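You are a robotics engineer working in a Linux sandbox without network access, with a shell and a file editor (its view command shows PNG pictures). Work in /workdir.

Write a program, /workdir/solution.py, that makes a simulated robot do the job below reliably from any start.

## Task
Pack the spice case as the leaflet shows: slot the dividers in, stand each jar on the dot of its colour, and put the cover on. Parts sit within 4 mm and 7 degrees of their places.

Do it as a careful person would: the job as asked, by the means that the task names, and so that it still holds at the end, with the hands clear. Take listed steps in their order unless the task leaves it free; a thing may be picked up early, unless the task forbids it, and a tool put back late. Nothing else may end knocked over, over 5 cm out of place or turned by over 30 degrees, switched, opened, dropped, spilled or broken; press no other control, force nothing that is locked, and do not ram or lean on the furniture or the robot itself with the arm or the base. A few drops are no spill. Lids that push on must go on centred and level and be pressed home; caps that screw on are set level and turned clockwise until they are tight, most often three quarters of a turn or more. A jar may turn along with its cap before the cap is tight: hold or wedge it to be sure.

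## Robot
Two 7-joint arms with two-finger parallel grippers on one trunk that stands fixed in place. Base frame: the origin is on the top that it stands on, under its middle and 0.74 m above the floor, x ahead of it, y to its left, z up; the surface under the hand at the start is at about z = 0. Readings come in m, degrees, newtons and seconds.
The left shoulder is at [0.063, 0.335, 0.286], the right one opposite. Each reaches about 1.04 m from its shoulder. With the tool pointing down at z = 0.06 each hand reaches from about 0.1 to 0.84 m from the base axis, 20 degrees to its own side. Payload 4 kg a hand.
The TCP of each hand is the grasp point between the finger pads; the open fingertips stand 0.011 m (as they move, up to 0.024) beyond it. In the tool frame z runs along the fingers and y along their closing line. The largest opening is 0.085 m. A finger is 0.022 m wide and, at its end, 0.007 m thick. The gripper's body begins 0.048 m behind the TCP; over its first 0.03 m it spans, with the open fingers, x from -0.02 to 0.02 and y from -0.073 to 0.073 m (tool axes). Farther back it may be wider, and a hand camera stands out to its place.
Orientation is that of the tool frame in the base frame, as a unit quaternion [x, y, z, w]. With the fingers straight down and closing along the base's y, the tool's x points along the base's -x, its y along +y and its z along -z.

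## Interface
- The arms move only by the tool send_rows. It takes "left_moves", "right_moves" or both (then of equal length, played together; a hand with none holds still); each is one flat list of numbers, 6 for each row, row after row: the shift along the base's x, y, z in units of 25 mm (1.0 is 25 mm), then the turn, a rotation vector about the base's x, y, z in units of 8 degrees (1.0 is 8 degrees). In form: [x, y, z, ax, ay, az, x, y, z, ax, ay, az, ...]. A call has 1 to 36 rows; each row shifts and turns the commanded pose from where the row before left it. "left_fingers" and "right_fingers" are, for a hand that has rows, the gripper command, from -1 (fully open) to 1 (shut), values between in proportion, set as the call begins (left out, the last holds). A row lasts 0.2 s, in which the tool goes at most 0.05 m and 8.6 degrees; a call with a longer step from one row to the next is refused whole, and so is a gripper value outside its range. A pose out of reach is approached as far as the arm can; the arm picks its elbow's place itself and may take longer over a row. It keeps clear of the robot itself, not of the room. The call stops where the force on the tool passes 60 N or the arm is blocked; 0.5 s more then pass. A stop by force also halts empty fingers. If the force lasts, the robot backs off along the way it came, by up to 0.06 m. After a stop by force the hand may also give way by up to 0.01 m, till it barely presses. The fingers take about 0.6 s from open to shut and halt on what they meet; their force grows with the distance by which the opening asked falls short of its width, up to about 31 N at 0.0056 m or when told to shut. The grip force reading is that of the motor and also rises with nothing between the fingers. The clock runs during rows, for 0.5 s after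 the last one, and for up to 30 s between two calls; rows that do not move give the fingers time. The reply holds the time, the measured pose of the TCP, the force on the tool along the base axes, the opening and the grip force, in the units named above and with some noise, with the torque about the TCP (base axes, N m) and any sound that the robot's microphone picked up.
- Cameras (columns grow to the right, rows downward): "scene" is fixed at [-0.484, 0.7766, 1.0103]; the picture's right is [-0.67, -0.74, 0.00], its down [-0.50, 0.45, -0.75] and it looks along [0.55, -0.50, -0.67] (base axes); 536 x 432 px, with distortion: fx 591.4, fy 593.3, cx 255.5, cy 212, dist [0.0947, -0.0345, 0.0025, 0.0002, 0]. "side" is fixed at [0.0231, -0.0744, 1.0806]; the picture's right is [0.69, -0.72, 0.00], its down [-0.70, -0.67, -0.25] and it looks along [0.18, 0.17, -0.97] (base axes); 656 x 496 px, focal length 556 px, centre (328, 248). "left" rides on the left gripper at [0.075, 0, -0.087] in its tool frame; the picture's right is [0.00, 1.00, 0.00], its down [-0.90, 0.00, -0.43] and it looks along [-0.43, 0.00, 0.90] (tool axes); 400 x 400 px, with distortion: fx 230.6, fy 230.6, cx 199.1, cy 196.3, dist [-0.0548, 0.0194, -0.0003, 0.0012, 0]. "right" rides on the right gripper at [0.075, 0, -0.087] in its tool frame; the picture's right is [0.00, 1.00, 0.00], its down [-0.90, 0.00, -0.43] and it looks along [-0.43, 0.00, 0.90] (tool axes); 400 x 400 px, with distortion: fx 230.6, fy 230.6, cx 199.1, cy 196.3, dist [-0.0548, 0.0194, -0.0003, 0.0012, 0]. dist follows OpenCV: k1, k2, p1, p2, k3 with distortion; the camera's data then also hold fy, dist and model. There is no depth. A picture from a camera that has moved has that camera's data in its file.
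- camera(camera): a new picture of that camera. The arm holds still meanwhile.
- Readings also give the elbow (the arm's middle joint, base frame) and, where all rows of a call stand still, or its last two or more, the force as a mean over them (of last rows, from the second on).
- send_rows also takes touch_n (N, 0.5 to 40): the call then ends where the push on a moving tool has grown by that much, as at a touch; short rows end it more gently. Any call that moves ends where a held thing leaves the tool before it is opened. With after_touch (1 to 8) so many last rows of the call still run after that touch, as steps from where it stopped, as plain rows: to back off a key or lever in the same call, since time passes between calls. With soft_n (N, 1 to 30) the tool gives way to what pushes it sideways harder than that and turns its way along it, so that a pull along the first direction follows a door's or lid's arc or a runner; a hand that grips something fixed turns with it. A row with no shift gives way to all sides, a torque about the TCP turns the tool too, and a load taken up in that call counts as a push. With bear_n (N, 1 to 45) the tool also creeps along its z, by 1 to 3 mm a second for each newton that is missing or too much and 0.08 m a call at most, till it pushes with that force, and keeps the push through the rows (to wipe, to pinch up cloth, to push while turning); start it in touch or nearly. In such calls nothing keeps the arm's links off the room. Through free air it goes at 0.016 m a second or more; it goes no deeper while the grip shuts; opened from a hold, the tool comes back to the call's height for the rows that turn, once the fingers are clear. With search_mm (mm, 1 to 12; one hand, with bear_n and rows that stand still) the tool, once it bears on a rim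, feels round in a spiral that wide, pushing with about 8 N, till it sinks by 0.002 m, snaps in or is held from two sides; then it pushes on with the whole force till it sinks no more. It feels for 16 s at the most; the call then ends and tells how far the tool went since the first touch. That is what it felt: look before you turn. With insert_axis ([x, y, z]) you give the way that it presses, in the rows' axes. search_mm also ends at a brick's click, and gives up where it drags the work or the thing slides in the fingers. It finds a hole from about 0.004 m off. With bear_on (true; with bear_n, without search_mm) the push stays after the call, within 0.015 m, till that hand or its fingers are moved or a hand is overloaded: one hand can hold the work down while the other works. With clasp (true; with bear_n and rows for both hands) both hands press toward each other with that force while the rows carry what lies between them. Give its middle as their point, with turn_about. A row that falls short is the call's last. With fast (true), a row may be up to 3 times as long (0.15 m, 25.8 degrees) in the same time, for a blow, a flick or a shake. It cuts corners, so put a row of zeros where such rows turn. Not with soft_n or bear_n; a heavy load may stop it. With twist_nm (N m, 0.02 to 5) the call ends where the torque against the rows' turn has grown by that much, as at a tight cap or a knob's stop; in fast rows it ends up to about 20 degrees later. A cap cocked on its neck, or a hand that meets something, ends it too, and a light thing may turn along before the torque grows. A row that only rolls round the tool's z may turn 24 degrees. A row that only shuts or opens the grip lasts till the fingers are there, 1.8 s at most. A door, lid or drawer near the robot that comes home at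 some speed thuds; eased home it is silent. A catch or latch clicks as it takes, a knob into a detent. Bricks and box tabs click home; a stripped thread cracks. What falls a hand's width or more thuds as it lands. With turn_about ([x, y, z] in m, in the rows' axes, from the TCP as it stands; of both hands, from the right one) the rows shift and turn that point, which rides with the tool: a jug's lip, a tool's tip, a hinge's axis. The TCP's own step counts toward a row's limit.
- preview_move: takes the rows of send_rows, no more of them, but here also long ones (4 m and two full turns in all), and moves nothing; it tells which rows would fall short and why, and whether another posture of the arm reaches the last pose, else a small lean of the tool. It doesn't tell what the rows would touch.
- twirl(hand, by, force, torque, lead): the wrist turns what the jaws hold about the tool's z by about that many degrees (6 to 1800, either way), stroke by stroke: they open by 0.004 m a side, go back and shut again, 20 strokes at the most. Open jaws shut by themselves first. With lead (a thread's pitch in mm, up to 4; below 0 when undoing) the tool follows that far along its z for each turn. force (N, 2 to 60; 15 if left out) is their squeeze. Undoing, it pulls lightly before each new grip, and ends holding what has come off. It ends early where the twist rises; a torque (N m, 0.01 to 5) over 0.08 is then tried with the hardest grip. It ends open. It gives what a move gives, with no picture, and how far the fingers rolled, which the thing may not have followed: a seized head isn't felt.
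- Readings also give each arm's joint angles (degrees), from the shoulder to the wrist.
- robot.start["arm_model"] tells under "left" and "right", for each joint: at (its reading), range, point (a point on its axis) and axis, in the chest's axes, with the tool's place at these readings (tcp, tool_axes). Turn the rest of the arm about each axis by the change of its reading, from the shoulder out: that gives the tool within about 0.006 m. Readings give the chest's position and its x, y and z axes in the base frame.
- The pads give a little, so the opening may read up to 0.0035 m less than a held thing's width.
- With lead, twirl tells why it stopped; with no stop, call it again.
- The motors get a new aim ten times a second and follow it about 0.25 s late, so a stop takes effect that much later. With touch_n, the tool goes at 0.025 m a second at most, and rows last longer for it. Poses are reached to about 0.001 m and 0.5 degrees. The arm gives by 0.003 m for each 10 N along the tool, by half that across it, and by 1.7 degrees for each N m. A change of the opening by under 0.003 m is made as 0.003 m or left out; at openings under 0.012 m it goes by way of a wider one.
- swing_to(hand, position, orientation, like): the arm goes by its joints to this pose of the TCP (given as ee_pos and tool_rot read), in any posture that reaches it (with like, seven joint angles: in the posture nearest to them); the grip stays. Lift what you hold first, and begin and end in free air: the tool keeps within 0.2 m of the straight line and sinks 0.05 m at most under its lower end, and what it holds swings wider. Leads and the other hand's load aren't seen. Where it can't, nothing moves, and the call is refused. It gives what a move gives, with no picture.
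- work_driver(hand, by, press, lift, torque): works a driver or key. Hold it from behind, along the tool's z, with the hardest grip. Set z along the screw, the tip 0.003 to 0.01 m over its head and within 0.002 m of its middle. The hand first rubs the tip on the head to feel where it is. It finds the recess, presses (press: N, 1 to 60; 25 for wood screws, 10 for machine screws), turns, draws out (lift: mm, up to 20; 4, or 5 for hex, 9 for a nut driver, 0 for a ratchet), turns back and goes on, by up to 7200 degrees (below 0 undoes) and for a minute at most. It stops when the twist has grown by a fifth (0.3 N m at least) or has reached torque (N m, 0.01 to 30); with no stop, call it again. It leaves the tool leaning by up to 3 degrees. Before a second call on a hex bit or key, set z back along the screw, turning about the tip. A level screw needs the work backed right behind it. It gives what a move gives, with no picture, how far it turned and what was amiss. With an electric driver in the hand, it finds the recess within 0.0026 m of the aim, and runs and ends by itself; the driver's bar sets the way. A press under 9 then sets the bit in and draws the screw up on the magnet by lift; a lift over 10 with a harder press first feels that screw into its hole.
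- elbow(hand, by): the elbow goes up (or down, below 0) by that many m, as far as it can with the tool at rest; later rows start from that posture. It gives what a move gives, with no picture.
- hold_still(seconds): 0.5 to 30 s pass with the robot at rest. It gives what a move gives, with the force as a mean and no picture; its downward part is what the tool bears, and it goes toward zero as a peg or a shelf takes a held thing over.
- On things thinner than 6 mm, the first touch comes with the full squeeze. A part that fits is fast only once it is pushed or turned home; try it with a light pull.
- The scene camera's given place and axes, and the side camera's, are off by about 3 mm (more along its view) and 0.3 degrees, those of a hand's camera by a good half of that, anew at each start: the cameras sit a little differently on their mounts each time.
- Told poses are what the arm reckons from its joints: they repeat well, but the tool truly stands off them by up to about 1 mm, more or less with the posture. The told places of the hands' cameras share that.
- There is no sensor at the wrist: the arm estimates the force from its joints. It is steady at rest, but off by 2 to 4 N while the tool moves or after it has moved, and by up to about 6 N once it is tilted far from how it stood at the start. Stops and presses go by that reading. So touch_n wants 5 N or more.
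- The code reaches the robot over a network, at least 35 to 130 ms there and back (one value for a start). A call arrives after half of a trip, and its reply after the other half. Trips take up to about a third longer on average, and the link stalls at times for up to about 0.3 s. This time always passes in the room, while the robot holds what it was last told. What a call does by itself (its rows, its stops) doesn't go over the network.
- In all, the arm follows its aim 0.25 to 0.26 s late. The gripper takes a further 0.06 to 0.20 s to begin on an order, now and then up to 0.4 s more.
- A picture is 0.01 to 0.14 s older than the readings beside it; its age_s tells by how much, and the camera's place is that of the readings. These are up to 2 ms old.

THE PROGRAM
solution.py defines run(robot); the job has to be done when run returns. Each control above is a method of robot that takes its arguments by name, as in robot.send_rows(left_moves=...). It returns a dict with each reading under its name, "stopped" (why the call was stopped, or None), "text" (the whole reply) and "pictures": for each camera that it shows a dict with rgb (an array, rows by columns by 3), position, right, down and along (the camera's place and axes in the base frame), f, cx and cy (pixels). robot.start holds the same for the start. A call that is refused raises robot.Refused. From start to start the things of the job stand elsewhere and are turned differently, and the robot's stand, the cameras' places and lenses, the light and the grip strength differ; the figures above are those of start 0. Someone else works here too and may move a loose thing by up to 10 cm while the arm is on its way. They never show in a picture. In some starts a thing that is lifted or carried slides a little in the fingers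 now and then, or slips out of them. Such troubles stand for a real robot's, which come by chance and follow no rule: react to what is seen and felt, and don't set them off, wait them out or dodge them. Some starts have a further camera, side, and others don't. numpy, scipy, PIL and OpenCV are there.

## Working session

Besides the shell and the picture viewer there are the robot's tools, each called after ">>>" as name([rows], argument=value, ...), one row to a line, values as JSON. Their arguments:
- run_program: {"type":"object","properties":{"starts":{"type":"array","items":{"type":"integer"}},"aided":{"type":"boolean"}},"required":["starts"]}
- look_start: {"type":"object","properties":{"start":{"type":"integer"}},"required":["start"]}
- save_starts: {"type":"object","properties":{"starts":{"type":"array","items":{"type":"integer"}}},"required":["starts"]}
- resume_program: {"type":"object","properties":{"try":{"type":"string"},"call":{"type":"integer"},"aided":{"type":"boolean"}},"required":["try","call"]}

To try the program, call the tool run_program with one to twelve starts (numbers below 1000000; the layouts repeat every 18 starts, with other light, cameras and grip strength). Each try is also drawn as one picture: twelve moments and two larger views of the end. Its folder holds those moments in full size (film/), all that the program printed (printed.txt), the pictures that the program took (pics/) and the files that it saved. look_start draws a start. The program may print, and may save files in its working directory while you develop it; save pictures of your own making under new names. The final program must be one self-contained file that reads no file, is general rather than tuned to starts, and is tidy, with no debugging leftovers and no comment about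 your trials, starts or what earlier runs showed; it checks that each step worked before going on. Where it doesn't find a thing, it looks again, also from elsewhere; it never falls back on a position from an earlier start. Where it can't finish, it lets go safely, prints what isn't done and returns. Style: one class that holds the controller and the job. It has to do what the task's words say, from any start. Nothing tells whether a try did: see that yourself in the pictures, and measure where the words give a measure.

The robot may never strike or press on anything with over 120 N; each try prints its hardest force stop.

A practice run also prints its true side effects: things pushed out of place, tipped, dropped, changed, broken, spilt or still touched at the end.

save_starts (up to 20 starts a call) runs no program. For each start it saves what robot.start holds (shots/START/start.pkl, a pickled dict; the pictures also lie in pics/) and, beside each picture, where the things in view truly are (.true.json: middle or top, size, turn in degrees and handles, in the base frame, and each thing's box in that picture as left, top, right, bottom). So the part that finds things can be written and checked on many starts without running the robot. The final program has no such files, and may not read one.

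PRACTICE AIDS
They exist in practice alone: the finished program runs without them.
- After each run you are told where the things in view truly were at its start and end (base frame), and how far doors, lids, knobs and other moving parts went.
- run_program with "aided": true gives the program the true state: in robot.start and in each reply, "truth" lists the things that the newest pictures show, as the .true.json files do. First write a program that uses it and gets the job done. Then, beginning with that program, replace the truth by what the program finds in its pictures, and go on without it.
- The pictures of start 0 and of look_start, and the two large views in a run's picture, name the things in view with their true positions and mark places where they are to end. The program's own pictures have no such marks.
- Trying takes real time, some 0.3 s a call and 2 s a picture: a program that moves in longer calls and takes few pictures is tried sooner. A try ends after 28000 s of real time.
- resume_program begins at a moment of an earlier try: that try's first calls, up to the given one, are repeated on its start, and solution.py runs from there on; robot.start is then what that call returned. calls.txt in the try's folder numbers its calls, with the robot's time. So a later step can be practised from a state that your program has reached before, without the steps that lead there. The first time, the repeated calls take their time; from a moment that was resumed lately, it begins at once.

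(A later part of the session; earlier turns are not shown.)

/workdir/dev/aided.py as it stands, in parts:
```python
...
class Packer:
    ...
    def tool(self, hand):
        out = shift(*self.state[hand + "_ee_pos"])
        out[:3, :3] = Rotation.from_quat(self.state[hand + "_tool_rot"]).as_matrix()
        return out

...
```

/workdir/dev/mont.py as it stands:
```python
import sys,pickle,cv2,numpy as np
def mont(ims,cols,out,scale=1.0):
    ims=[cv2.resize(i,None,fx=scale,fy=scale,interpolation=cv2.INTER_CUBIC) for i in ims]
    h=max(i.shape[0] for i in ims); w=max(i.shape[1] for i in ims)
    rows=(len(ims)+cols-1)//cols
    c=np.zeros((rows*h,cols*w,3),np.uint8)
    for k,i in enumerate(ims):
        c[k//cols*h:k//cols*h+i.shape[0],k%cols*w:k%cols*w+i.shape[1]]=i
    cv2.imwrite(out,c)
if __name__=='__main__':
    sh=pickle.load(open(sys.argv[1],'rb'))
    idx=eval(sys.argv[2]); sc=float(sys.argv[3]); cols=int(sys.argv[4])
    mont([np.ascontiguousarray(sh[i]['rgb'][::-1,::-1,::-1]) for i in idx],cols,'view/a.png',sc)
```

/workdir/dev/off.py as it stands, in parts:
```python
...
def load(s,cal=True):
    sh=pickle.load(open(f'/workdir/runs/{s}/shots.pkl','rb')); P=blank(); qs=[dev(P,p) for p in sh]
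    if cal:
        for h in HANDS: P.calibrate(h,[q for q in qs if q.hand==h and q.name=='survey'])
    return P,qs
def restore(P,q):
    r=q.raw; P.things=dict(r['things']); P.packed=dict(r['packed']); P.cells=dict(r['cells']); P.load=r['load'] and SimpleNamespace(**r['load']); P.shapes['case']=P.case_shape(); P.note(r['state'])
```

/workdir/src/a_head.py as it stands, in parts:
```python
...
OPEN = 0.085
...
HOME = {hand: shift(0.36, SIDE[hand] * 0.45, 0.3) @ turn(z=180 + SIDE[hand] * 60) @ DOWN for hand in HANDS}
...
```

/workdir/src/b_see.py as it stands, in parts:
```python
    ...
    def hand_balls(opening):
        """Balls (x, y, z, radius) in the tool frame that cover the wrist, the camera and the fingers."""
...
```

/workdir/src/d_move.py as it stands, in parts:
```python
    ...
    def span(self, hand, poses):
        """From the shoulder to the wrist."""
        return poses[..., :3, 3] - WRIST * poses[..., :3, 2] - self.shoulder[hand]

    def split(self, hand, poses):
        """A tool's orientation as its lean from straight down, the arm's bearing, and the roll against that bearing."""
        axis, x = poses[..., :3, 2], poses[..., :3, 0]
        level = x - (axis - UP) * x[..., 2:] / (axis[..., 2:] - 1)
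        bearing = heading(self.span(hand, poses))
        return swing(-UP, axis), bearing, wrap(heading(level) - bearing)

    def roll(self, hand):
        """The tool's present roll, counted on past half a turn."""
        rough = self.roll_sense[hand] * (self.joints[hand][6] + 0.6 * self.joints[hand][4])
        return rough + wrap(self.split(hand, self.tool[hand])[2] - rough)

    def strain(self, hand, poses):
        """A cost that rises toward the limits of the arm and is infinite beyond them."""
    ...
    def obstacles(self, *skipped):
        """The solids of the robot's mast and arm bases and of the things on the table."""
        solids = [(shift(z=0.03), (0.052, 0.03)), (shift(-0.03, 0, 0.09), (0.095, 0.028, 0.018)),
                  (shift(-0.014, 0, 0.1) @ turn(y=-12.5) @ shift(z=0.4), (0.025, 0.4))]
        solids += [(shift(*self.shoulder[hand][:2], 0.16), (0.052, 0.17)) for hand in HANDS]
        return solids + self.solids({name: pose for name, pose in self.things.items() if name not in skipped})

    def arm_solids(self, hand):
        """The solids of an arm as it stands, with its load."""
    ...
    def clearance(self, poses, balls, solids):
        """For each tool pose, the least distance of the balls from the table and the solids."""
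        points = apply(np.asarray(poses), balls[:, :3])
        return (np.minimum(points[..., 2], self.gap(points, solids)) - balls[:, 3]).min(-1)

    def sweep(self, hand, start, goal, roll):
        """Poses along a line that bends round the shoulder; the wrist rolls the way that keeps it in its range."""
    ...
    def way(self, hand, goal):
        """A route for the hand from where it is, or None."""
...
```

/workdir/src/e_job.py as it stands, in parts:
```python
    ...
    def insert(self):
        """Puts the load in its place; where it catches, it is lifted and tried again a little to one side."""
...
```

```bash
cd /workdir; awk '$1>=100 && $1<=135' runs/011_start63/log.txt | cut -c1-200; cat dev/v1.py; cat dev/off.py
```

```text
100  167     refine second cross divider [31] q 0.81 c 0.61 n 99 (0.239 0.279 0.030 t1 y-90) err [ 0.   0.8 -0.7] tilt 0 yaw +0.1
100  167     refine second cross divider [31, 30, 0] q 0.73 c 0.84 n 372 (0.239 0.277 0.030 t1 y-90) err [-0.  -0.9 -1. ] tilt 0 yaw +0.1
107  176   take True width 0.0028 [10.4, 37.1, -47.1, 141.1, 57.4, 45.1, -17.7]
112  194   watch True slope 55 off -27 [63.6, 13.1, -55.5, 133.9, 49.0, 74.3, 29.9]
114  194     fit second cross divider [32, 33] q 0.71 n 131 d [-2.4  0.  -0.2  0.1 -0.3  0.1] (0.311 -0.095 0.082 t0 y-63) err [-0.1  1.  -0.4] tilt 1 yaw -0.3
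114  194     fit case [32, 33] q 0.68 n 829 d [-0.1 -0.4 -0.3  0.  -0.   0. ] (0.336 -0.084 0.025 t0 y-153) err [-0.2  1.1 -0.3] tilt 0 yaw +0.1
120  199     fit second cross divider [34, 35] q 0.76 n 103 d [ 0.1 -0.  -0.1  0.1  0.1  0.1] (0.310 -0.096 0.061 t0 y-63) err [ 0.   0.6 -0.8] tilt 0 yaw +0.1
120  199     fit case [34, 35] q 0.67 n 748 d [ 0.3  0.2 -0.1 -0.  -0.  -0. ] (0.336 -0.084 0.025 t0 y-153) err [-0.4  0.8 -0.1] tilt 0 yaw +0.1
120  199   misfit second cross divider side 0.8 high 35.4 turn 0.3
123  203     fit second cross divider [36, 37] q 0.64 n 26 d [ 0.5 -0.  -0.2 -0.   0.1 -0. ] (0.310 -0.098 0.026 t0 y-63) err [ 0.   1.  -0.1] tilt 1 yaw +0.1
123  203     fit case [36, 37] q 0.70 n 509 d [-0.2 -0.  -0.1 -0.  -0.  -0. ] (0.336 -0.084 0.025 t0 y-153) err [-0.2  0.9 -0.1] tilt 0 yaw +0.1
123  203   misfit second cross divider side 1.1 high -0.0 turn 0.2
123  203   lower 0 7 OK
128  208     fit second cross divider [38, 39] q 0.76 n 81 d [-0.  -0.2 -0.5  0.8 -0.1  0.3] (0.310 -0.098 0.025 t1 y-63) err [-0.2  0.9 -0.5] tilt 0 yaw +0.4
128  208     fit case [38, 39] q 0.64 n 881 d [ 0.3  0.2 -0.3  0.  -0.  -0. ] (0.336 -0.084 0.025 t0 y-153) err [-0.5  0.6 -0.3] tilt 0 yaw +0.1
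128  208   TRAVEL FAILED right [ 0.36 -0.45  0.3 ] [ 0.18 -0.1   0.23] [63.5, 13.0, -55.5, 133.8, 48.9, 74.2, 30.1]
129  212   TRAVEL FAILED right [ 0.36 -0.45  0.3 ] [ 0.18 -0.1   0.3 ] [55.1, -1.3, -54.6, 125.6, 40.3, 76.3, 53.0]
130  218   swing right [55.1, -1.3, -54.6, 125.6, 40.3, 76.3, 53.0] [-12.3, 3.2, 10.3, 104.8, -0.4, 72.1, -37.4]
130  218   misfit second cross divider side 0.9 high -0.3 turn 1.0
131  228   TRAVEL FAILED left [0.36 0.45 0.3 ] [ 0.34 -0.15  0.3 ] [59.3, 53.5, -4.2, 26.6, 3.8, 117.4, 1.8]
134  237   swing left [16.7, 3.0, 41.0, 105.5, -2.0, 72.3, -35.3] [-13.4, 3.1, 9.2, 104.9, -0.5, 72.1, -37.5]
135  237 PLAN mint right cost 0.61 lean 0/0 roll -41/-47 w 0.036 goal [ 0.37 -0.03  0.  ] 17.0s
import sys; sys.path.insert(0,'dev')
from off import *
run=sys.argv[1]; idx=[int(a) for a in sys.argv[2:]]
sh=pickle.load(open(f'/workdir/runs/{run}/shots.pkl','rb'))
ims=[]
for i in idx:
    p=sh[i]; im=cv2.resize((255*(undist(p)/255.)**0.8).astype(np.uint8),None,fx=1.5,fy=1.5,interpolation=cv2.INTER_CUBIC)[::-1,::-1].copy()
    cv2.putText(im,f"{i} {p['hand']} {p['name']} c{p['call']}",(5,20),0,0.6,(0,0,255),2); ims.append(im)
n=min(3,len(ims))
while len(ims)%n: ims.append(np.zeros_like(ims[0]))
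cv2.imwrite('view/v.png',np.vstack([np.hstack(ims[i:i+n]) for i in range(0,len(ims),n)]))
import pickle,cv2,numpy as np,sys,glob,time,os
sys.path.insert(0,'/workdir/dev')
np.set_printoptions(precision=2,suppress=True,linewidth=200)
src=''.join(open(f).read() for f in sorted(glob.glob('/workdir/src/*.py')))
exec(compile(src,'core','exec'))
from mont import mont
class Fake:
    Refused=ValueError
    def __init__(s,n=0): s.start=pickle.load(open(f'/workdir/shots/{n}/start.pkl','rb'))
def blank(n=0): return Packer(Fake(n))
def dev(P,p):
    P.note(p['state'])
    q=P.develop(p['hand'],p); q.raw=p; q.name=p['name']; return q
def truth(p):
    out={};tilt={};k=0
    for t in p['truth'] or []:
        n=t['name']; c=np.array(t['centre'])
        if n=='spice case': key,h='case',.025
        elif n=='spice case cover': key,h='cover',.0375
        elif n=='long divider': key,h=n,.022
        elif n=='cross divider': key,h=CROSS[k],.022; k+=1
        elif 'leaflet' in n: out['leaflet']=shift(c[0]-0.0965,c[1],0); tilt['leaflet']=0; continue
        elif n.endswith(' jar'): key,h=n[:-4],.035
        else: continue
        out[key]=shift(*c)@turn(z=t['yaw'])@shift(z=-h); tilt[key]=t['tilt']
    return out,tilt
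def undist(p):
    K=np.array([[p['f'],0,p['cx']-.5],[0,p['f'],p['cy']-.5],[0,0,1]])
    return cv2.undistort(np.ascontiguousarray(p['rgb'][:,:,::-1]),K,np.array(p['dist']))
def draw(P,q,poses,scale=2,crop=None,gamma=0.8,others=None):
    im=cv2.resize((255*(undist(q.raw)/255.)**gamma).astype(np.uint8),None,fx=scale,fy=scale,interpolation=cv2.INTER_CUBIC)
    for n,T in poses.items():
        pts,_=P.outline(n,T,q,{k:v for k,v in {**(others or {}),**poses}.items() if k!=n})
        if len(pts)==0: continue
        for u in P.project(q,pts)[0]:
            cv2.circle(im,tuple(np.round(((u+.5)*scale-.5)*16).astype(int)),16,(255,255,0) if n!='case' else (0,255,0),-1,cv2.LINE_AA,4)
    if crop is not None:
        c=P.project(q,np.array([crop[0]]))[0][0]; r=crop[1]
        c=np.clip(c,r,400-r); a=np.round((c-r)*scale).astype(int); im=im[a[1]:a[1]+int(2*r*scale),a[0]:a[0]+int(2*r*scale)]
    return np.ascontiguousarray(im[::-1,::-1])
RUNS=['006_start0','007_start19','007_start20','007_start22','007_start24','007_start27','007_start28']
def load(s,cal=True):
    sh=pickle.load(open(f'/workdir/runs/{s}/shots.pkl','rb')); P=blank(); qs=[dev(P,p) for p in sh]
    if cal:
        for h in HANDS: P.calibrate(h,[q for q in qs if q.hand==h and q.name=='survey'])
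    return P,qs
def restore(P,q):
    r=q.raw; P.things=dict(r['things']); P.packed=dict(r['packed']); P.cells=dict(r['cells']); P.load=r['load'] and SimpleNamespace(**r['load']); P.shapes['case']=P.case_shape(); P.note(r['state'])
```

```bash
cd /workdir; grep -n "turmeric" runs/011_start57/log.txt | head -30 | cut -c1-170; python dev/v1.py 011_start57 4 5 54 56 57 58
```

```text
49: 24   53     refine turmeric [0, 1, 2] q 0.27 c 0.79 n 207 (0.297 -0.531 0.044 t11 y25) err [6.1 1.8 3.8] tilt 15 yaw +0.0
50: 24   53     refine turmeric [0, 1, 2] q 0.28 c 0.63 n 193 (0.276 -0.529 0.033 t71 y-20) err [-15.    3.7  -6.9] tilt 15 yaw +0.0
51: 24   53     refine turmeric [0, 1, 2] q 0.30 c 0.65 n 164 (0.281 -0.537 0.028 t91 y4) err [ -9.7  -3.8 -11.6] tilt 15 yaw +0.0
52: 24   53     refine turmeric [0, 1, 2] q 0.26 c 0.71 n 140 (0.298 -0.539 0.030 t101 y114) err [  6.8  -6.5 -10.4] tilt 15 yaw +0.0
53: 24   53     refine turmeric [0, 1, 2] q 0.32 c 0.58 n 136 (0.286 -0.535 0.028 t98 y69) err [ -4.5  -2.4 -12.5] tilt 15 yaw +0.0
54: 24   53     refine turmeric [0, 1, 2] q 0.27 c 0.57 n 141 (0.288 -0.539 0.031 t99 y96) err [-3.3 -6.1 -8.8] tilt 15 yaw +0.0
55: 24   53     refine turmeric [0, 1, 2] q 0.27 c 0.65 n 162 (0.282 -0.536 0.029 t92 y13) err [ -9.   -2.7 -11.5] tilt 15 yaw +0.0
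56: 24   53     refine turmeric [0, 1, 2] q 0.28 c 0.64 n 137 (0.301 -0.495 0.029 t91 y-113) err [  9.9  37.7 -10.7] tilt 15 yaw +0.0
57: 24   53     refine turmeric [0, 1, 2] q 0.24 c 0.65 n 153 (0.326 -0.519 0.028 t80 y-148) err [ 35.1  14.3 -12.1] tilt 15 yaw +0.0
58: 24   53     refine turmeric [0, 1, 2] q 0.28 c 0.64 n 148 (0.295 -0.496 0.027 t86 y-102) err [  3.8  37.2 -12.9] tilt 15 yaw +0.0
59: 24   53     refine turmeric [0, 1, 2] q 0.33 c 0.64 n 133 (0.333 -0.537 0.027 t86 y-178) err [ 41.6  -3.6 -12.6] tilt 15 yaw +0.0
60: 24   53     refine turmeric [0, 1, 2] q 0.25 c 0.57 n 145 (0.301 -0.532 0.030 t94 y172) err [  9.7   0.8 -10.2] tilt 15 yaw +0.0
61: 24   53     refine turmeric [0, 1, 2] q 0.26 c 0.63 n 144 (0.320 -0.533 0.030 t90 y151) err [ 28.6  -0.4 -10.2] tilt 15 yaw +0.0
62: 24   53     refine turmeric [0, 1, 2] q 0.22 c 0.57 n 125 (0.323 -0.554 0.031 t99 y150) err [ 31.8 -21.4  -9.3] tilt 15 yaw +0.0
63: 24   53     refine turmeric [0, 1, 2] q 0.23 c 0.61 n 140 (0.287 -0.523 0.029 t95 y-61) err [ -4.3   9.5 -11.3] tilt 15 yaw +0.0
64: 24   53     refine turmeric [0, 1, 2] q 0.25 c 0.59 n 137 (0.282 -0.497 0.029 t98 y-59) err [ -8.7  36.1 -10.6] tilt 15 yaw +0.0
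65: 24   53     refine turmeric [0, 1, 2] q 0.37 c 0.77 n 238 (0.290 -0.534 0.039 t20 y39) err [-1.2 -0.6 -0.6] tilt 15 yaw +0.0
66: 24   53     refine turmeric [0, 1, 2] q 0.50 c 0.84 n 130 (0.300 -0.527 0.054 t173 y136) err [ 8.7  5.7 13.9] tilt 15 yaw +0.0
67: 24   53     refine turmeric [0, 1, 2] q 0.38 c 0.74 n 243 (0.297 -0.532 0.069 t18 y29) err [ 6.2  1.2 29.2] tilt 15 yaw +0.0
68: 24   53     refine turmeric [0, 1, 2] q 0.48 c 0.81 n 147 (0.304 -0.528 0.079 t172 y154) err [12.6  4.8 39.5] tilt 15 yaw +0.0
69: 24   53     refine turmeric [0, 1, 2] q 0.42 c 0.86 n 206 (0.295 -0.527 0.037 t12 y-10) err [ 3.8  6.2 -3. ] tilt 15 yaw +0.0
70: 24   53     refine turmeric [0, 1, 2] q 0.68 c 0.81 n 139 (0.293 -0.527 0.028 t167 y100) err [  1.6   5.7 -12. ] tilt 15 yaw +0.0
71: 24   53   find turmeric (0.293 -0.527 0.028 t167 y100) err [  1.6   5.7 -12. ] tilt 15 yaw +0.0
84: 24   53 dots True {'mint': (np.float64(1.0), np.float64(0.5)), 'paprika': (np.float64(0.0), np.float64(0.5)), 'turmeric': (np.float64(-1.0), np.float64(0.5)), 'sumac'
175:182  306 NO PLAN turmeric 24
176:183  306 PLAN turmeric right cost 0.96 lean 3/3 roll -29/-29 w 0.050 goal False 16.3s
177:185  318     refine turmeric [54] q 0.94 c 0.82 n 70 (0.290 -0.529 0.018 t168 y99) err [ -0.7   4.1 -21.8] tilt 15 yaw +0.0
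178:185  318     refine turmeric [54, 0, 1] q 0.76 c 0.85 n 194 (0.290 -0.527 0.017 t166 y99) err [ -0.9   5.9 -22.7] tilt 15 yaw +0.0
179:187  320     refine turmeric [55] q 0.70 c 0.74 n 118 (0.291 -0.527 0.018 t165 y94) err [ -0.4   6.1 -22.1] tilt 15 yaw +0.0
180:187  320     refine turmeric [55, 54, 0] q 0.74 c 0.84 n 312 (0.290 -0.527 0.018 t165 y95) err [ -0.6   6.1 -22.3] tilt 15 yaw +0.0
```

View /workdir/view/v.png

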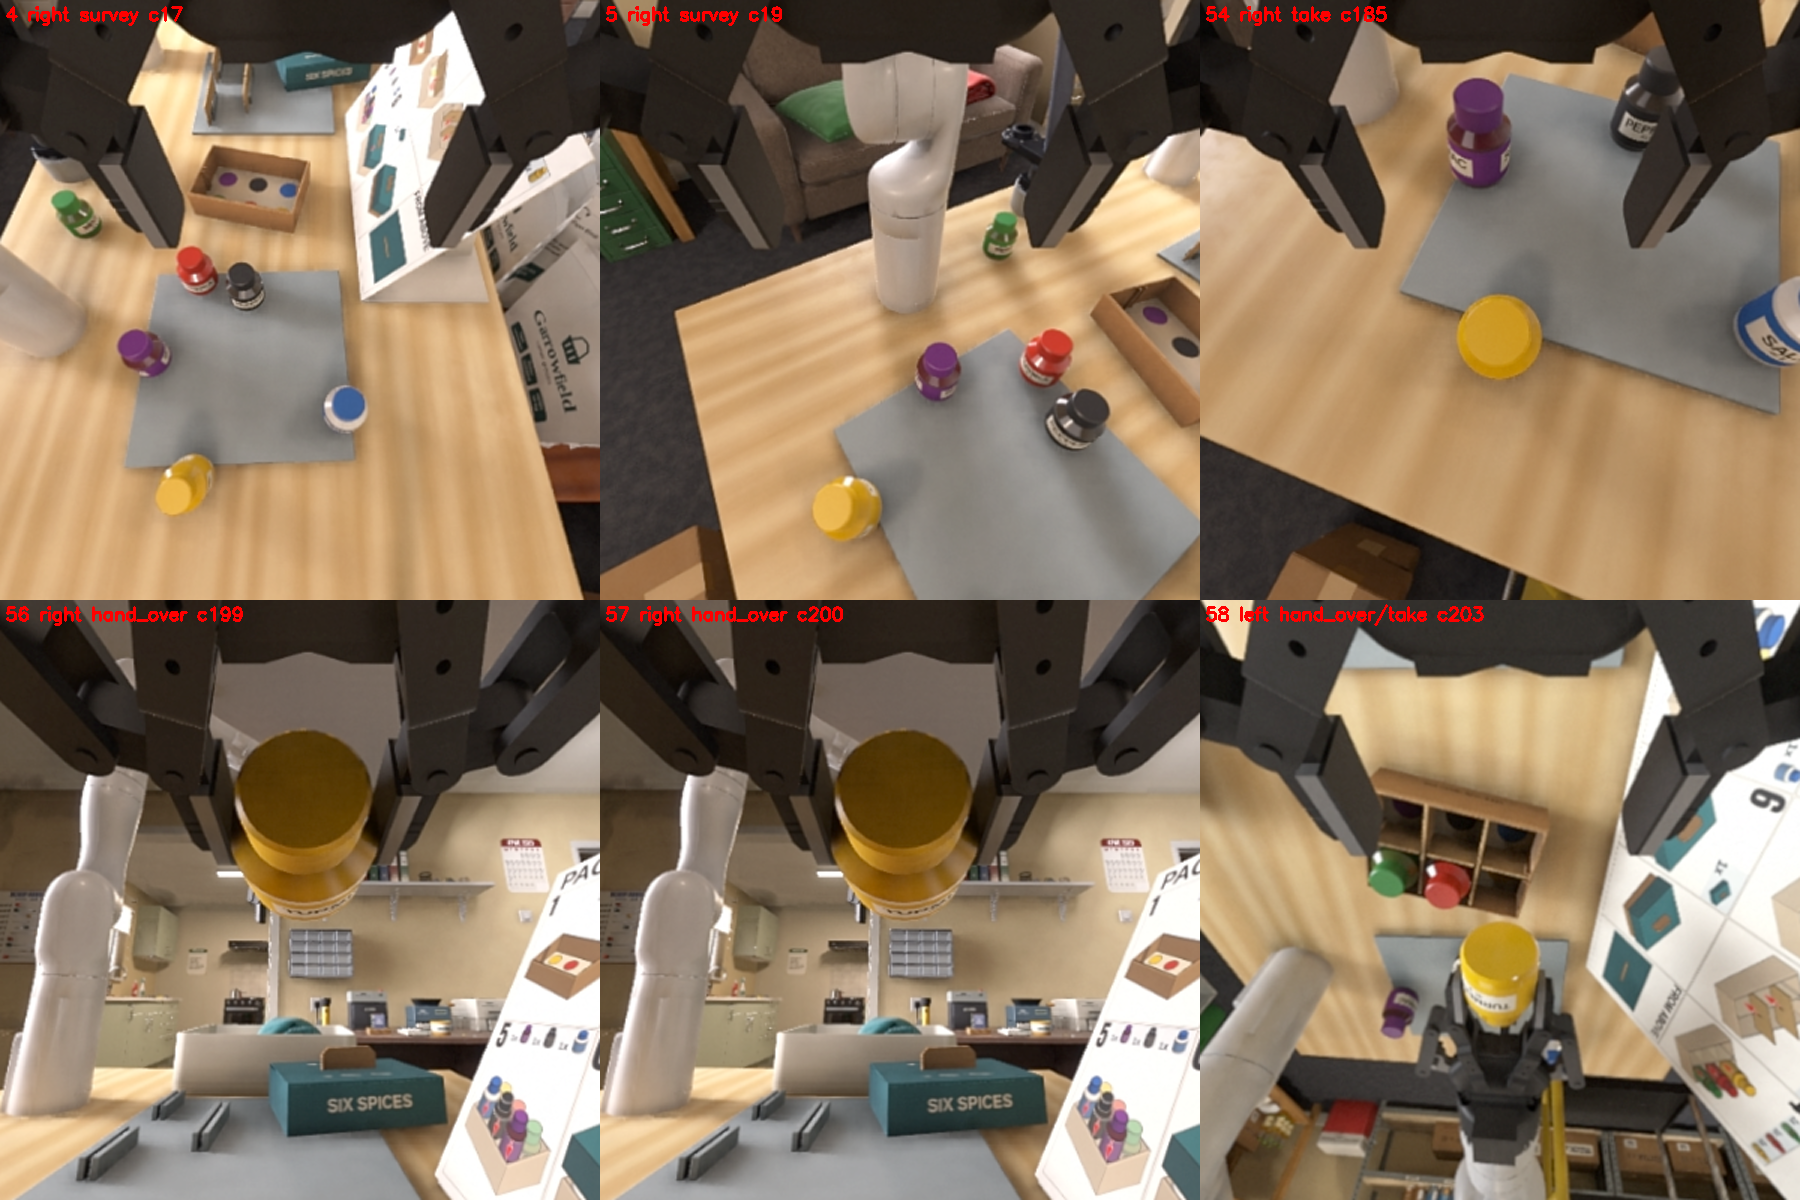

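```bash
cd /workdir; awk '$1>=30 && $1<=70' runs/011_start60/log.txt | cut -c1-170 | head -50; python - <<'E'
import pickle
sh=pickle.load(open('runs/011_start60/shots.pkl','rb'))
print([(i,s['hand'][0],s['name']) for i,s in enumerate(sh)])
E
python dev/v1.py 011_start60 12 13 20 21 22 17
```

```text
 36   89   take True width 0.0027 [6.5, 25.7, -8.8, 139.5, 30.4, 19.5, -136.0]
 38   94   stop: stopped in row 11 (left hand): the held thing left the tool; the commanded pose is now the measured one touch None
 38   94   TRAVEL FAILED left [0.38 0.05 0.1 ] [0.38 0.06 0.15] [18.9, 29.2, -36.5, 106.4, 28.9, 52.8, -100.0]
 38   94 SLIPPED long divider [0.38 0.06 0.15]
 41  100 REVIEW long divider [0.38 0.06 0.14]
 69  146     refine leaflet [18, 19, 20] q 0.79 c 0.73 n 389 (0.511 0.021 0.023 t0 y0)
 69  146     refine case [18, 19, 20] q 0.74 c 0.54 n 2709 (0.379 0.054 0.025 t0 y-152) err [ 0.7 -0.4  0.4] tilt 0 yaw +0.5
 69  146     refine cover [18, 19, 20] q 0.83 c 0.89 n 364 (0.496 0.359 0.047 t5 y154) err [0.3 0.4 1.2] tilt 4 yaw +0.0
 69  146     refine rack [18, 19, 20] q 0.72 c 0.68 n 881 (0.346 0.307 0.012 t0 y-88) err [-0.8  0.7 -1.5] tilt 0 yaw +0.4
 69  146     refine first cross divider [18, 19, 20] q 0.69 c 0.82 n 330 (0.245 0.233 0.031 t0 y-88) err [-0.4 -0.6 -0.5] tilt 0 yaw +0.2
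 69  146     refine second cross divider [18, 19, 20] q 0.66 c 0.89 n 189 (0.238 0.369 0.030 t1 y-88) err [-0.7 -0.9 -1.4] tilt 0 yaw +0.4
 69  146     refine mint [18, 19, 20] q 0.68 c 0.66 n 727 (0.275 -0.066 0.025 t90 y100) err [0.5 0.5 0.3] tilt 90 yaw +0.0
 69  146     refine paprika [18, 19, 20] q 0.68 c 0.84 n 736 (0.387 -0.090 0.040 t13 y94) err [0.6 0.3 0.6] tilt 13 yaw +0.0
 69  146     refine turmeric [18, 19, 20] q 0.70 c 0.83 n 261 (0.326 -0.407 0.039 t17 y-86) err [ 1.5  0.9 -1. ] tilt 17 yaw +0.0
 69  146     refine sumac [18, 19, 20] q 0.72 c 0.81 n 678 (0.200 -0.058 0.035 t0 y171) err [ 1.2  0.7 -0.2] tilt 0 yaw +0.0
 69  146     refine pepper [18, 19, 20] q 0.67 c 0.69 n 284 (0.498 -0.291 0.039 t14 y9) err [ 0.5  1.  -0.1] tilt 13 yaw +0.0
 69  146     refine salt [18, 19, 20] q 0.74 c 0.75 n 450 (0.438 -0.219 0.044 t0 y-143) err [ 0.8  1.2 -0.4] tilt 0 yaw +0.0
 69  146     refine long divider [18, 19, 20] q 0.39 c 0.13 n 421 (0.325 0.303 0.030 t1 y-87) err [-25.4 172.4  23. ] tilt 95 yaw +65.5
 69  146     refine long divider [18, 19, 20] q 0.31 c 0.55 n 423 (0.381 0.053 0.014 t1 y-153) err [ 30.7 -77.8   6.7] tilt 95 yaw +0.3
 69  146     refine long divider [18, 19, 20] q 0.28 c 0.71 n 574 (0.443 0.114 0.031 t3 y137) err [ 93.3 -16.6  23.8] tilt 95 yaw -70.0
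 69  146     refine long divider [18, 19, 20] q 0.26 c 0.67 n 376 (0.459 0.092 0.029 t4 y116) err [108.6 -39.1  22.4] tilt 95 yaw +89.4
 69  146     refine long divider [18, 19, 20] q 0.27 c 0.67 n 527 (0.452 -0.003 0.030 t3 y55) err [ 101.9 -134.3   22.9] tilt 95 yaw +28.2
 69  146     refine long divider [18, 19, 20] q 0.25 c 0.69 n 524 (0.435 0.122 0.027 t3 y150) err [85.  -9.1 20.4] tilt 95 yaw -57.1
 69  146     refine long divider [18, 19, 20] q 0.26 c 0.64 n 620 (0.428 -0.039 0.036 t4 y156) err [  77.5 -170.1   29.2] tilt 95 yaw -50.9
 69  146     refine long divider [18, 19, 20] q 0.23 c 0.68 n 594 (0.440 -0.033 0.035 t1 y137) err [  90.2 -163.8   28.1] tilt 95 yaw -69.8
 69  146     refine long divider [18, 19, 20] q 0.28 c 0.68 n 415 (0.439 0.090 0.025 t3 y170) err [ 88.6 -41.5  18.4] tilt 95 yaw -36.7
 69  146     refine long divider [18, 19, 20] q 0.25 c 0.70 n 488 (0.435 -0.026 0.027 t1 y39) err [  85.4 -157.1   19.7] tilt 95 yaw +12.3
 69  146     refine long divider [18, 19, 20] q 0.52 c 0.65 n 337 (0.423 0.012 0.030 t4 y27) err [  72.7 -119.3   22.7] tilt 95 yaw +0.4
 69  146     refine long divider [18, 19, 20] q 0.26 c 0.65 n 559 (0.479 -0.015 0.031 t5 y109) err [ 129.5 -145.7   24.5] tilt 95 yaw +82.1
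 69  146     refine long divider [18, 19, 20] q 0.38 c 0.70 n 271 (0.470 0.061 0.028 t1 y117) err [120.3 -70.4  21.4] tilt 95 yaw -89.9
 69  146     refine long divider [18, 19, 20] q 0.27 c 0.69 n 468 (0.415 -0.012 0.025 t5 y10) err [  65.2 -143.1   18. ] tilt 95 yaw -17.4
 69  146     refine long divider [18, 19, 20] q 0.27 c 0.60 n 594 (0.454 -0.024 0.038 t1 y94) err [ 103.9 -155.5   30.5] tilt 95 yaw +67.1
 69  146     refine long divider [18, 19, 20] q 0.29 c 0.66 n 484 (0.449 -0.051 0.033 t1 y16) err [  99.5 -182.2   26.3] tilt 95 yaw -11.2
 69  146     refine long divider [18, 19, 20] q 0.27 c 0.66 n 572 (0.436 -0.059 0.033 t3 y145) err [  86.2 -190.2   25.8] tilt 95 yaw -61.5
 69  146     refine long divider [18, 19, 20] q 0.26 c 0.66 n 602 (0.410 0.134 0.030 t5 y175) err [60.3  3.5 22.7] tilt 95 yaw -32.4
 69  146   find long divider (0.423 0.012 0.030 t4 y27) err [  72.7 -119.3   22.7] tilt 95 yaw +0.4
 69  146   truth long divider [0.35, 0.131, 0.007] 95 -153.0
 69  146 NO PLAN long divider 2
[(0, 'l', 'survey'), (1, 'l', 'survey'), (2, 'l', 'survey'), (3, 'l', 'survey'), (4, 'r', 'survey'), (5, 'r', 'survey'), (6, 'r', 'survey'), (7, 'r', 'survey'), (8, 'l', 'take'), (9, 'l', 'take'), (10, 'l', 'insert/aim/review'), (11, 'l', 'insert/aim/review'), (12, 'l', 'insert/aim/review'), (13, 'l', 'insert/aim/review'), (14, 'r', 'insert/aim/review'), (15, 'r', 'insert/aim/review'), (16, 'r', 'insert/aim/review'), (17, 'r', 'insert/aim/review'), (18, 'l', 'insert/aim/review/look_round'), (19, 'l', 'insert/aim/review/look_round'), (20, 'l', 'insert/aim/review/look_round'), (21, 'r', 'take'), (22, 'r', 'take'), (23, 'r', 'set_down'), (24, 'l', 'set_down/review'), (25, 'l', 'set_down/review'), (26, 'l', 'set_down/review'), (27, 'l', 'set_down/review'), (28, 'r', 'set_down/review'),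 (29, 'r', 'set_down/review'), (30, 'r', 'set_down/review'), (31, 'r', 'set_down/review'), (32, 'l', 'set_down/review/look_round'), (33, 'l', 'set_down/review/look_round'), (34, 'l', 'set_down/review/look_round')]
```

View /workdir/view/v.png

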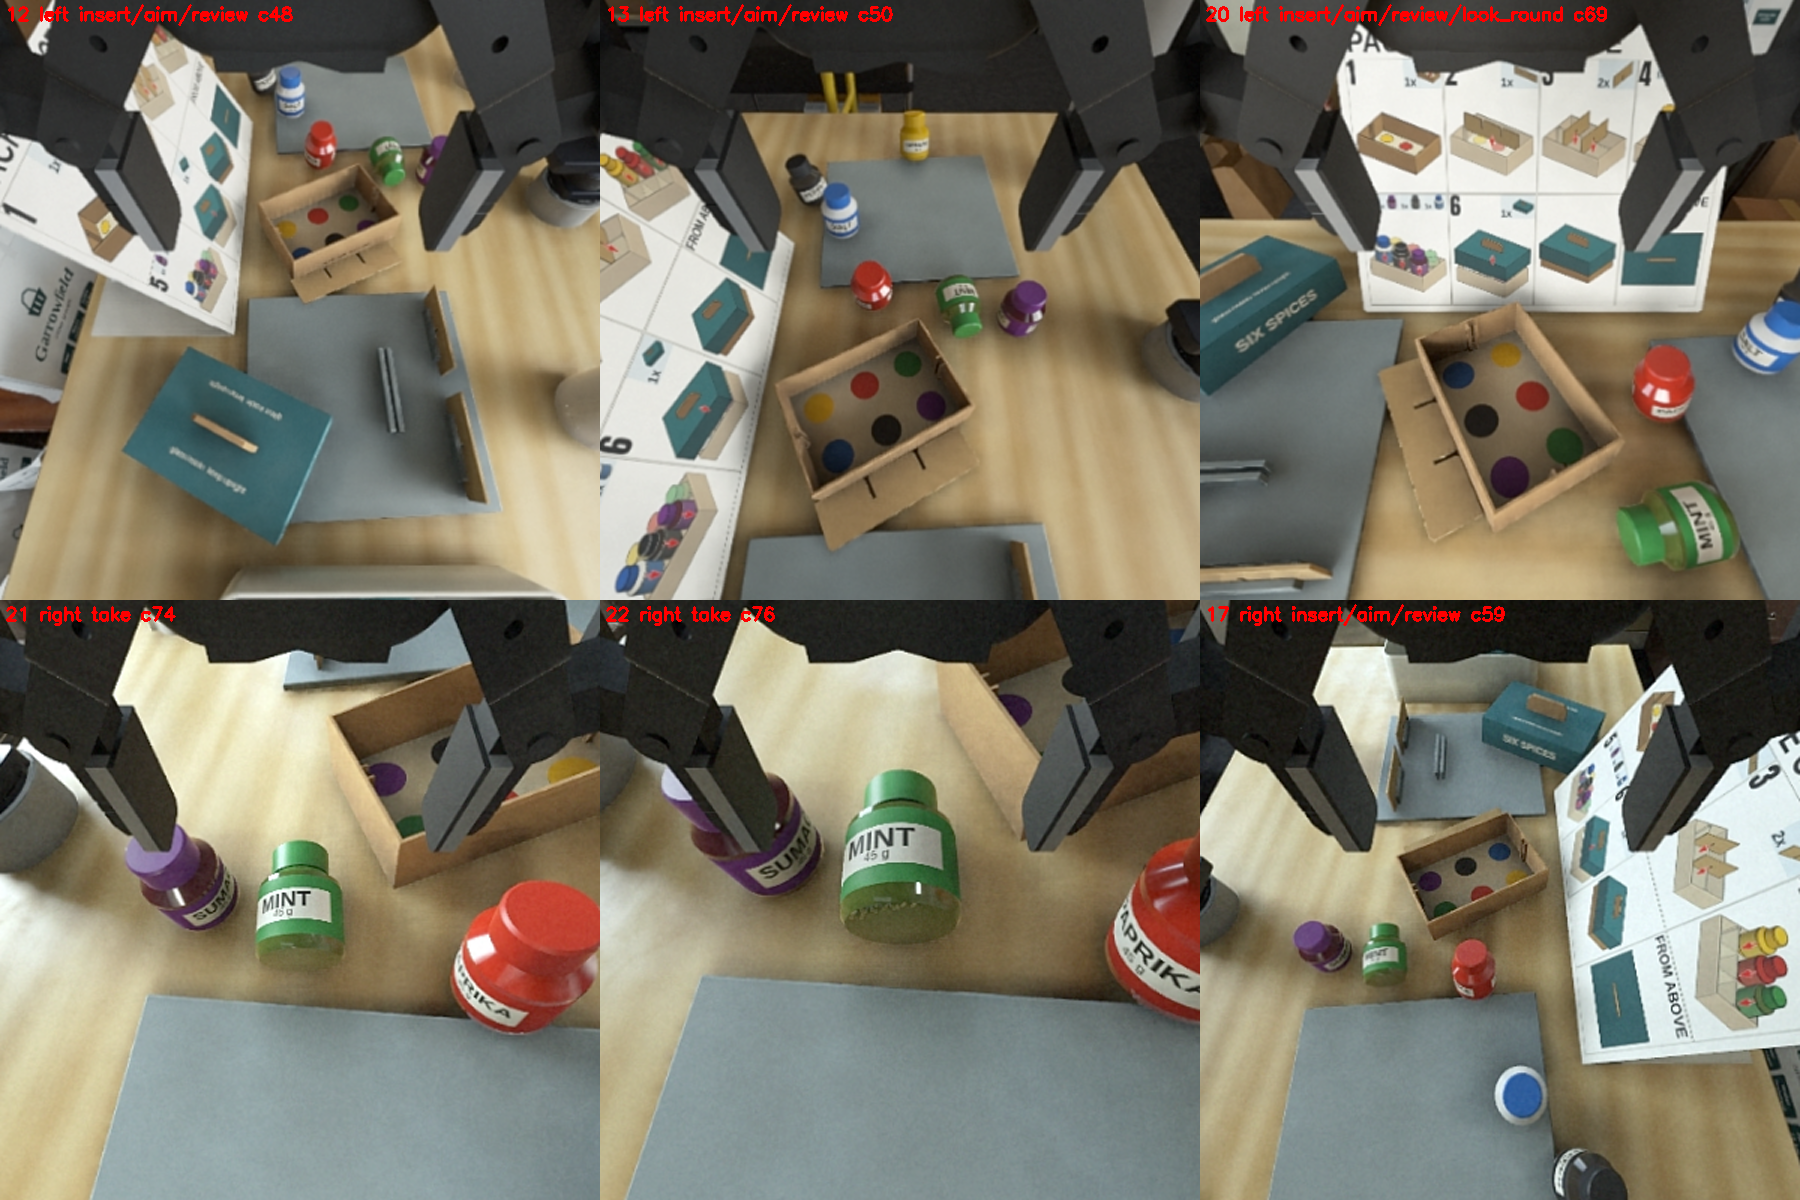

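```bash
cd /workdir; export OMP_NUM_THREADS=1; grep -n "PLAN second" runs/011_start63/log.txt; sed -n '126,136p' runs/011_start63/calls.txt | cut -c1-260; python - <<'E'
import sys; sys.path.insert(0,'dev')
from off import *
print(cv2.__version__, hasattr(cv2,'createLineSegmentDetector'))
P,qs=load('011_start63')
restore(P,qs[38])
print(P.joints, P.split('left',P.tool['left']), P.roll('left'))
print(P.way('right',HOME['right']))
P.tool['right']=HOME['right']; P.elbow['right']=np.array([.1,-.35,.7])
path=P.way('left',HOME['left'])
for p in path: print(p[:3,3], P.split('left',p), norm(P.span('left',p)).round(3), P.strain('left',p).round(2))
E
```

```text
96: 96  162 PLAN second cross divider left cost 2.45 lean 18/18 roll -44/-2 w 0.003 goal [ 0.31 -0.1   0.  ] 0.3s
126 208.2 s send_rows
127 208.2 s camera
128 208.4 s camera
129 212.3 s send_rows
130 218.1 s swing_to
131 228.4 s send_rows
132 229.6 s send_rows
133 234.2 s send_rows
134 236.8 s swing_to
135 236.9 s preview_move
136 239.7 s send_rows
4.12.0 True
{'left': [46.2, 62.3, -42.8, 49.2, 33.0, 96.6, -15.0], 'right': [63.5, 13.0, -55.5, 133.8, 48.9, 74.2, 30.1]} (array([16.05,  8.41, -0.  ]), np.float64(-60.77695549341851), np.float64(-1.9666379062169312)) -1.9666379062169206
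None
[ 0.34 -0.15  0.17] (array([16.05,  8.41, -0.  ]), np.float64(-60.77695549341851), np.float64(-1.9666379062169028)) 0.677 0.13
[ 0.34 -0.15  0.2 ] (array([16.05,  8.41, -0.  ]), np.float64(-60.77695549341851), np.float64(-1.9666379062169028)) 0.687 0.47
[ 0.34 -0.15  0.23] (array([16.05,  8.41, -0.  ]), np.float64(-60.77695549341851), np.float64(-1.9666379062169028)) 0.697 1.2
[ 0.34 -0.15  0.27] (array([16.05,  8.41, -0.  ]), np.float64(-60.77695549341851), np.float64(-1.9666379062169028)) 0.71 2.47
[ 0.34 -0.15  0.3 ] (array([16.05,  8.41, -0.  ]), np.float64(-60.77695549341851), np.float64(-1.9666379062169312)) 0.723 inf
[ 0.34 -0.12  0.3 ] (array([15.16,  7.95, -0.  ]), np.float64(-59.15721823342675), np.float64(3.232713355993269)) 0.694 1.6
[ 0.34 -0.08  0.3 ] (array([14.27,  7.48, -0.  ]), np.float64(-57.35434292489538), np.float64(8.248926569663865)) 0.665 0.41
[ 0.34 -0.05  0.3 ] (array([13.37,  7.01, -0.  ]), np.float64(-55.339422362713165), np.float64(13.05309452968362)) 0.637 0.08
[ 0.34 -0.02  0.3 ] (array([12.48,  6.54, -0.  ]), np.float64(-53.07844186554718), np.float64(17.611202554719625)) 0.611 0.0
[0.34 0.02 0.3 ] (array([11.59,  6.08, -0.  ]), np.float64(-50.53164914679658), np.float64(21.883498358170982)) 0.585 0.0
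[0.34 0.05 0.3 ] (array([10.7 ,  5.61, -0.  ]), np.float64(-47.65316527510253), np.float64(25.82410300867889)) 0.561 0.0
[0.35 0.08 0.3 ] (array([ 9.81,  5.14, -0.  ]), np.float64(-44.391166302197924), np.float64(29.38119255797625)) 0.539 0.0
[0.35 0.12 0.3 ] (array([ 8.92,  4.67, -0.  ]), np.float64(-40.68919287571023), np.float64(32.498307653690546)) 0.518 0.0
[0.35 0.15 0.3 ] (array([ 8.02,  4.21, -0.  ]), np.float64(-36.489445348817654), np.float64(35.11764864899993)) 0.499 0.0
[0.35 0.18 0.3 ] (array([ 7.13,  3.74, -0.  ]), np.float64(-31.739207050768634), np.float64(37.18649887315283)) 0.483 0.0
[0.35 0.22 0.3 ] (array([ 6.24,  3.27, -0.  ]), np.float64(-26.401536845935365), np.float64(38.667917190521564)) 0.469 0.0
[0.35 0.25 0.3 ] (array([ 5.35,  2.8 , -0.  ]), np.float64(-20.47053213942406), np.float64(39.55600100621223)) 0.458 0.0
[0.35 0.28 0.3 ] (array([ 4.46,  2.34, -0.  ]), np.float64(-13.989099108287204), np.float64(39.893656497277334)) 0.449 0.0
[0.35 0.32 0.3 ] (array([ 3.57,  1.87, -0.  ]), np.float64(-7.0632801186241485), np.float64(39.786926029816215)) 0.444 0.0
[0.36 0.35 0.3 ] (array([ 2.67,  1.4 , -0.  ]), np.float64(0.13606320402003924), np.float64(39.40667122937401)) 0.442 0.0
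[0.36 0.38 0.3 ] (array([ 1.78,  0.93, -0.  ]), np.float64(7.391570963687852), np.float64(38.970251991908185)) 0.443 0.0
[0.36 0.42 0.3 ] (array([ 0.89,  0.47, -0.  ]), np.float64(14.475638295690313), np.float64(38.7052731821077)) 0.447 0.0
[0.36 0.45 0.3 ] (array([-0.,  0.,  0.]), np.float64(21.190980344891862), np.float64(38.8090196551081)) 0.454 0.0
```

```bash
cd /workdir; export OMP_NUM_THREADS=1; python - <<'E'
import sys; sys.path.insert(0,'dev')
from off import *
P,qs=load('011_start63')
restore(P,qs[38])
b=P.hand_balls(OPEN)
print(P.tool['right'].round(2), P.split('right',P.tool['right']), P.elbow)
print(P.clearance([P.tool['right']],b,P.obstacles()), P.clearance([P.tool['right']],b,P.arm_solids('left')))
path,_=P.sweep('right',P.tool['right'],HOME['right'],P.roll('right'))
print(P.clearance(path,b,P.obstacles()).round(3)*1000, P.clearance(path,b,P.arm_solids('left')).round(3)*1000, P.strain('right',np.array(path)))
E
```

```text
[[-0.73  0.    0.68  0.18]
 [ 0.    1.    0.   -0.11]
 [-0.68  0.   -0.73  0.23]
 [ 0.    0.    0.    1.  ]] (array([  0.  , -42.96,   0.  ]), np.float64(112.04500596878147), np.float64(67.95499403121852)) {'left': array([0.32, 0.07, 0.48]), 'right': array([ 0.11, -0.25,  0.7 ])}
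[0.05] [0.08]
[ 67.  82.  96.  90.  85.  81.  78.  78.  85.  93. 101. 107. 111. 114. 116. 117. 116. 113. 109. 104.  99. 105. 112. 120. 128. 138. 148. 159. 170. 182. 195. 208. 216.] [ 74.  69.  66.  64.  60.  52.  47.  36.  28.  22.  16.   6.  -6. -10.  -6.  -9.  -3. -17. -19. -11.   4.  16.  22.  26.  34.  30.  32.  40.  49.  61.  76.  92. 109.] [0.   0.   0.   0.   0.   0.04 0.09 0.08 0.01 0.   0.   0.   0.   0.   0.   0.   0.   0.   0.   0.   0.   0.   0.   0.   0.   0.   0.   0.   0.   0.   0.   0.   0.  ]
```

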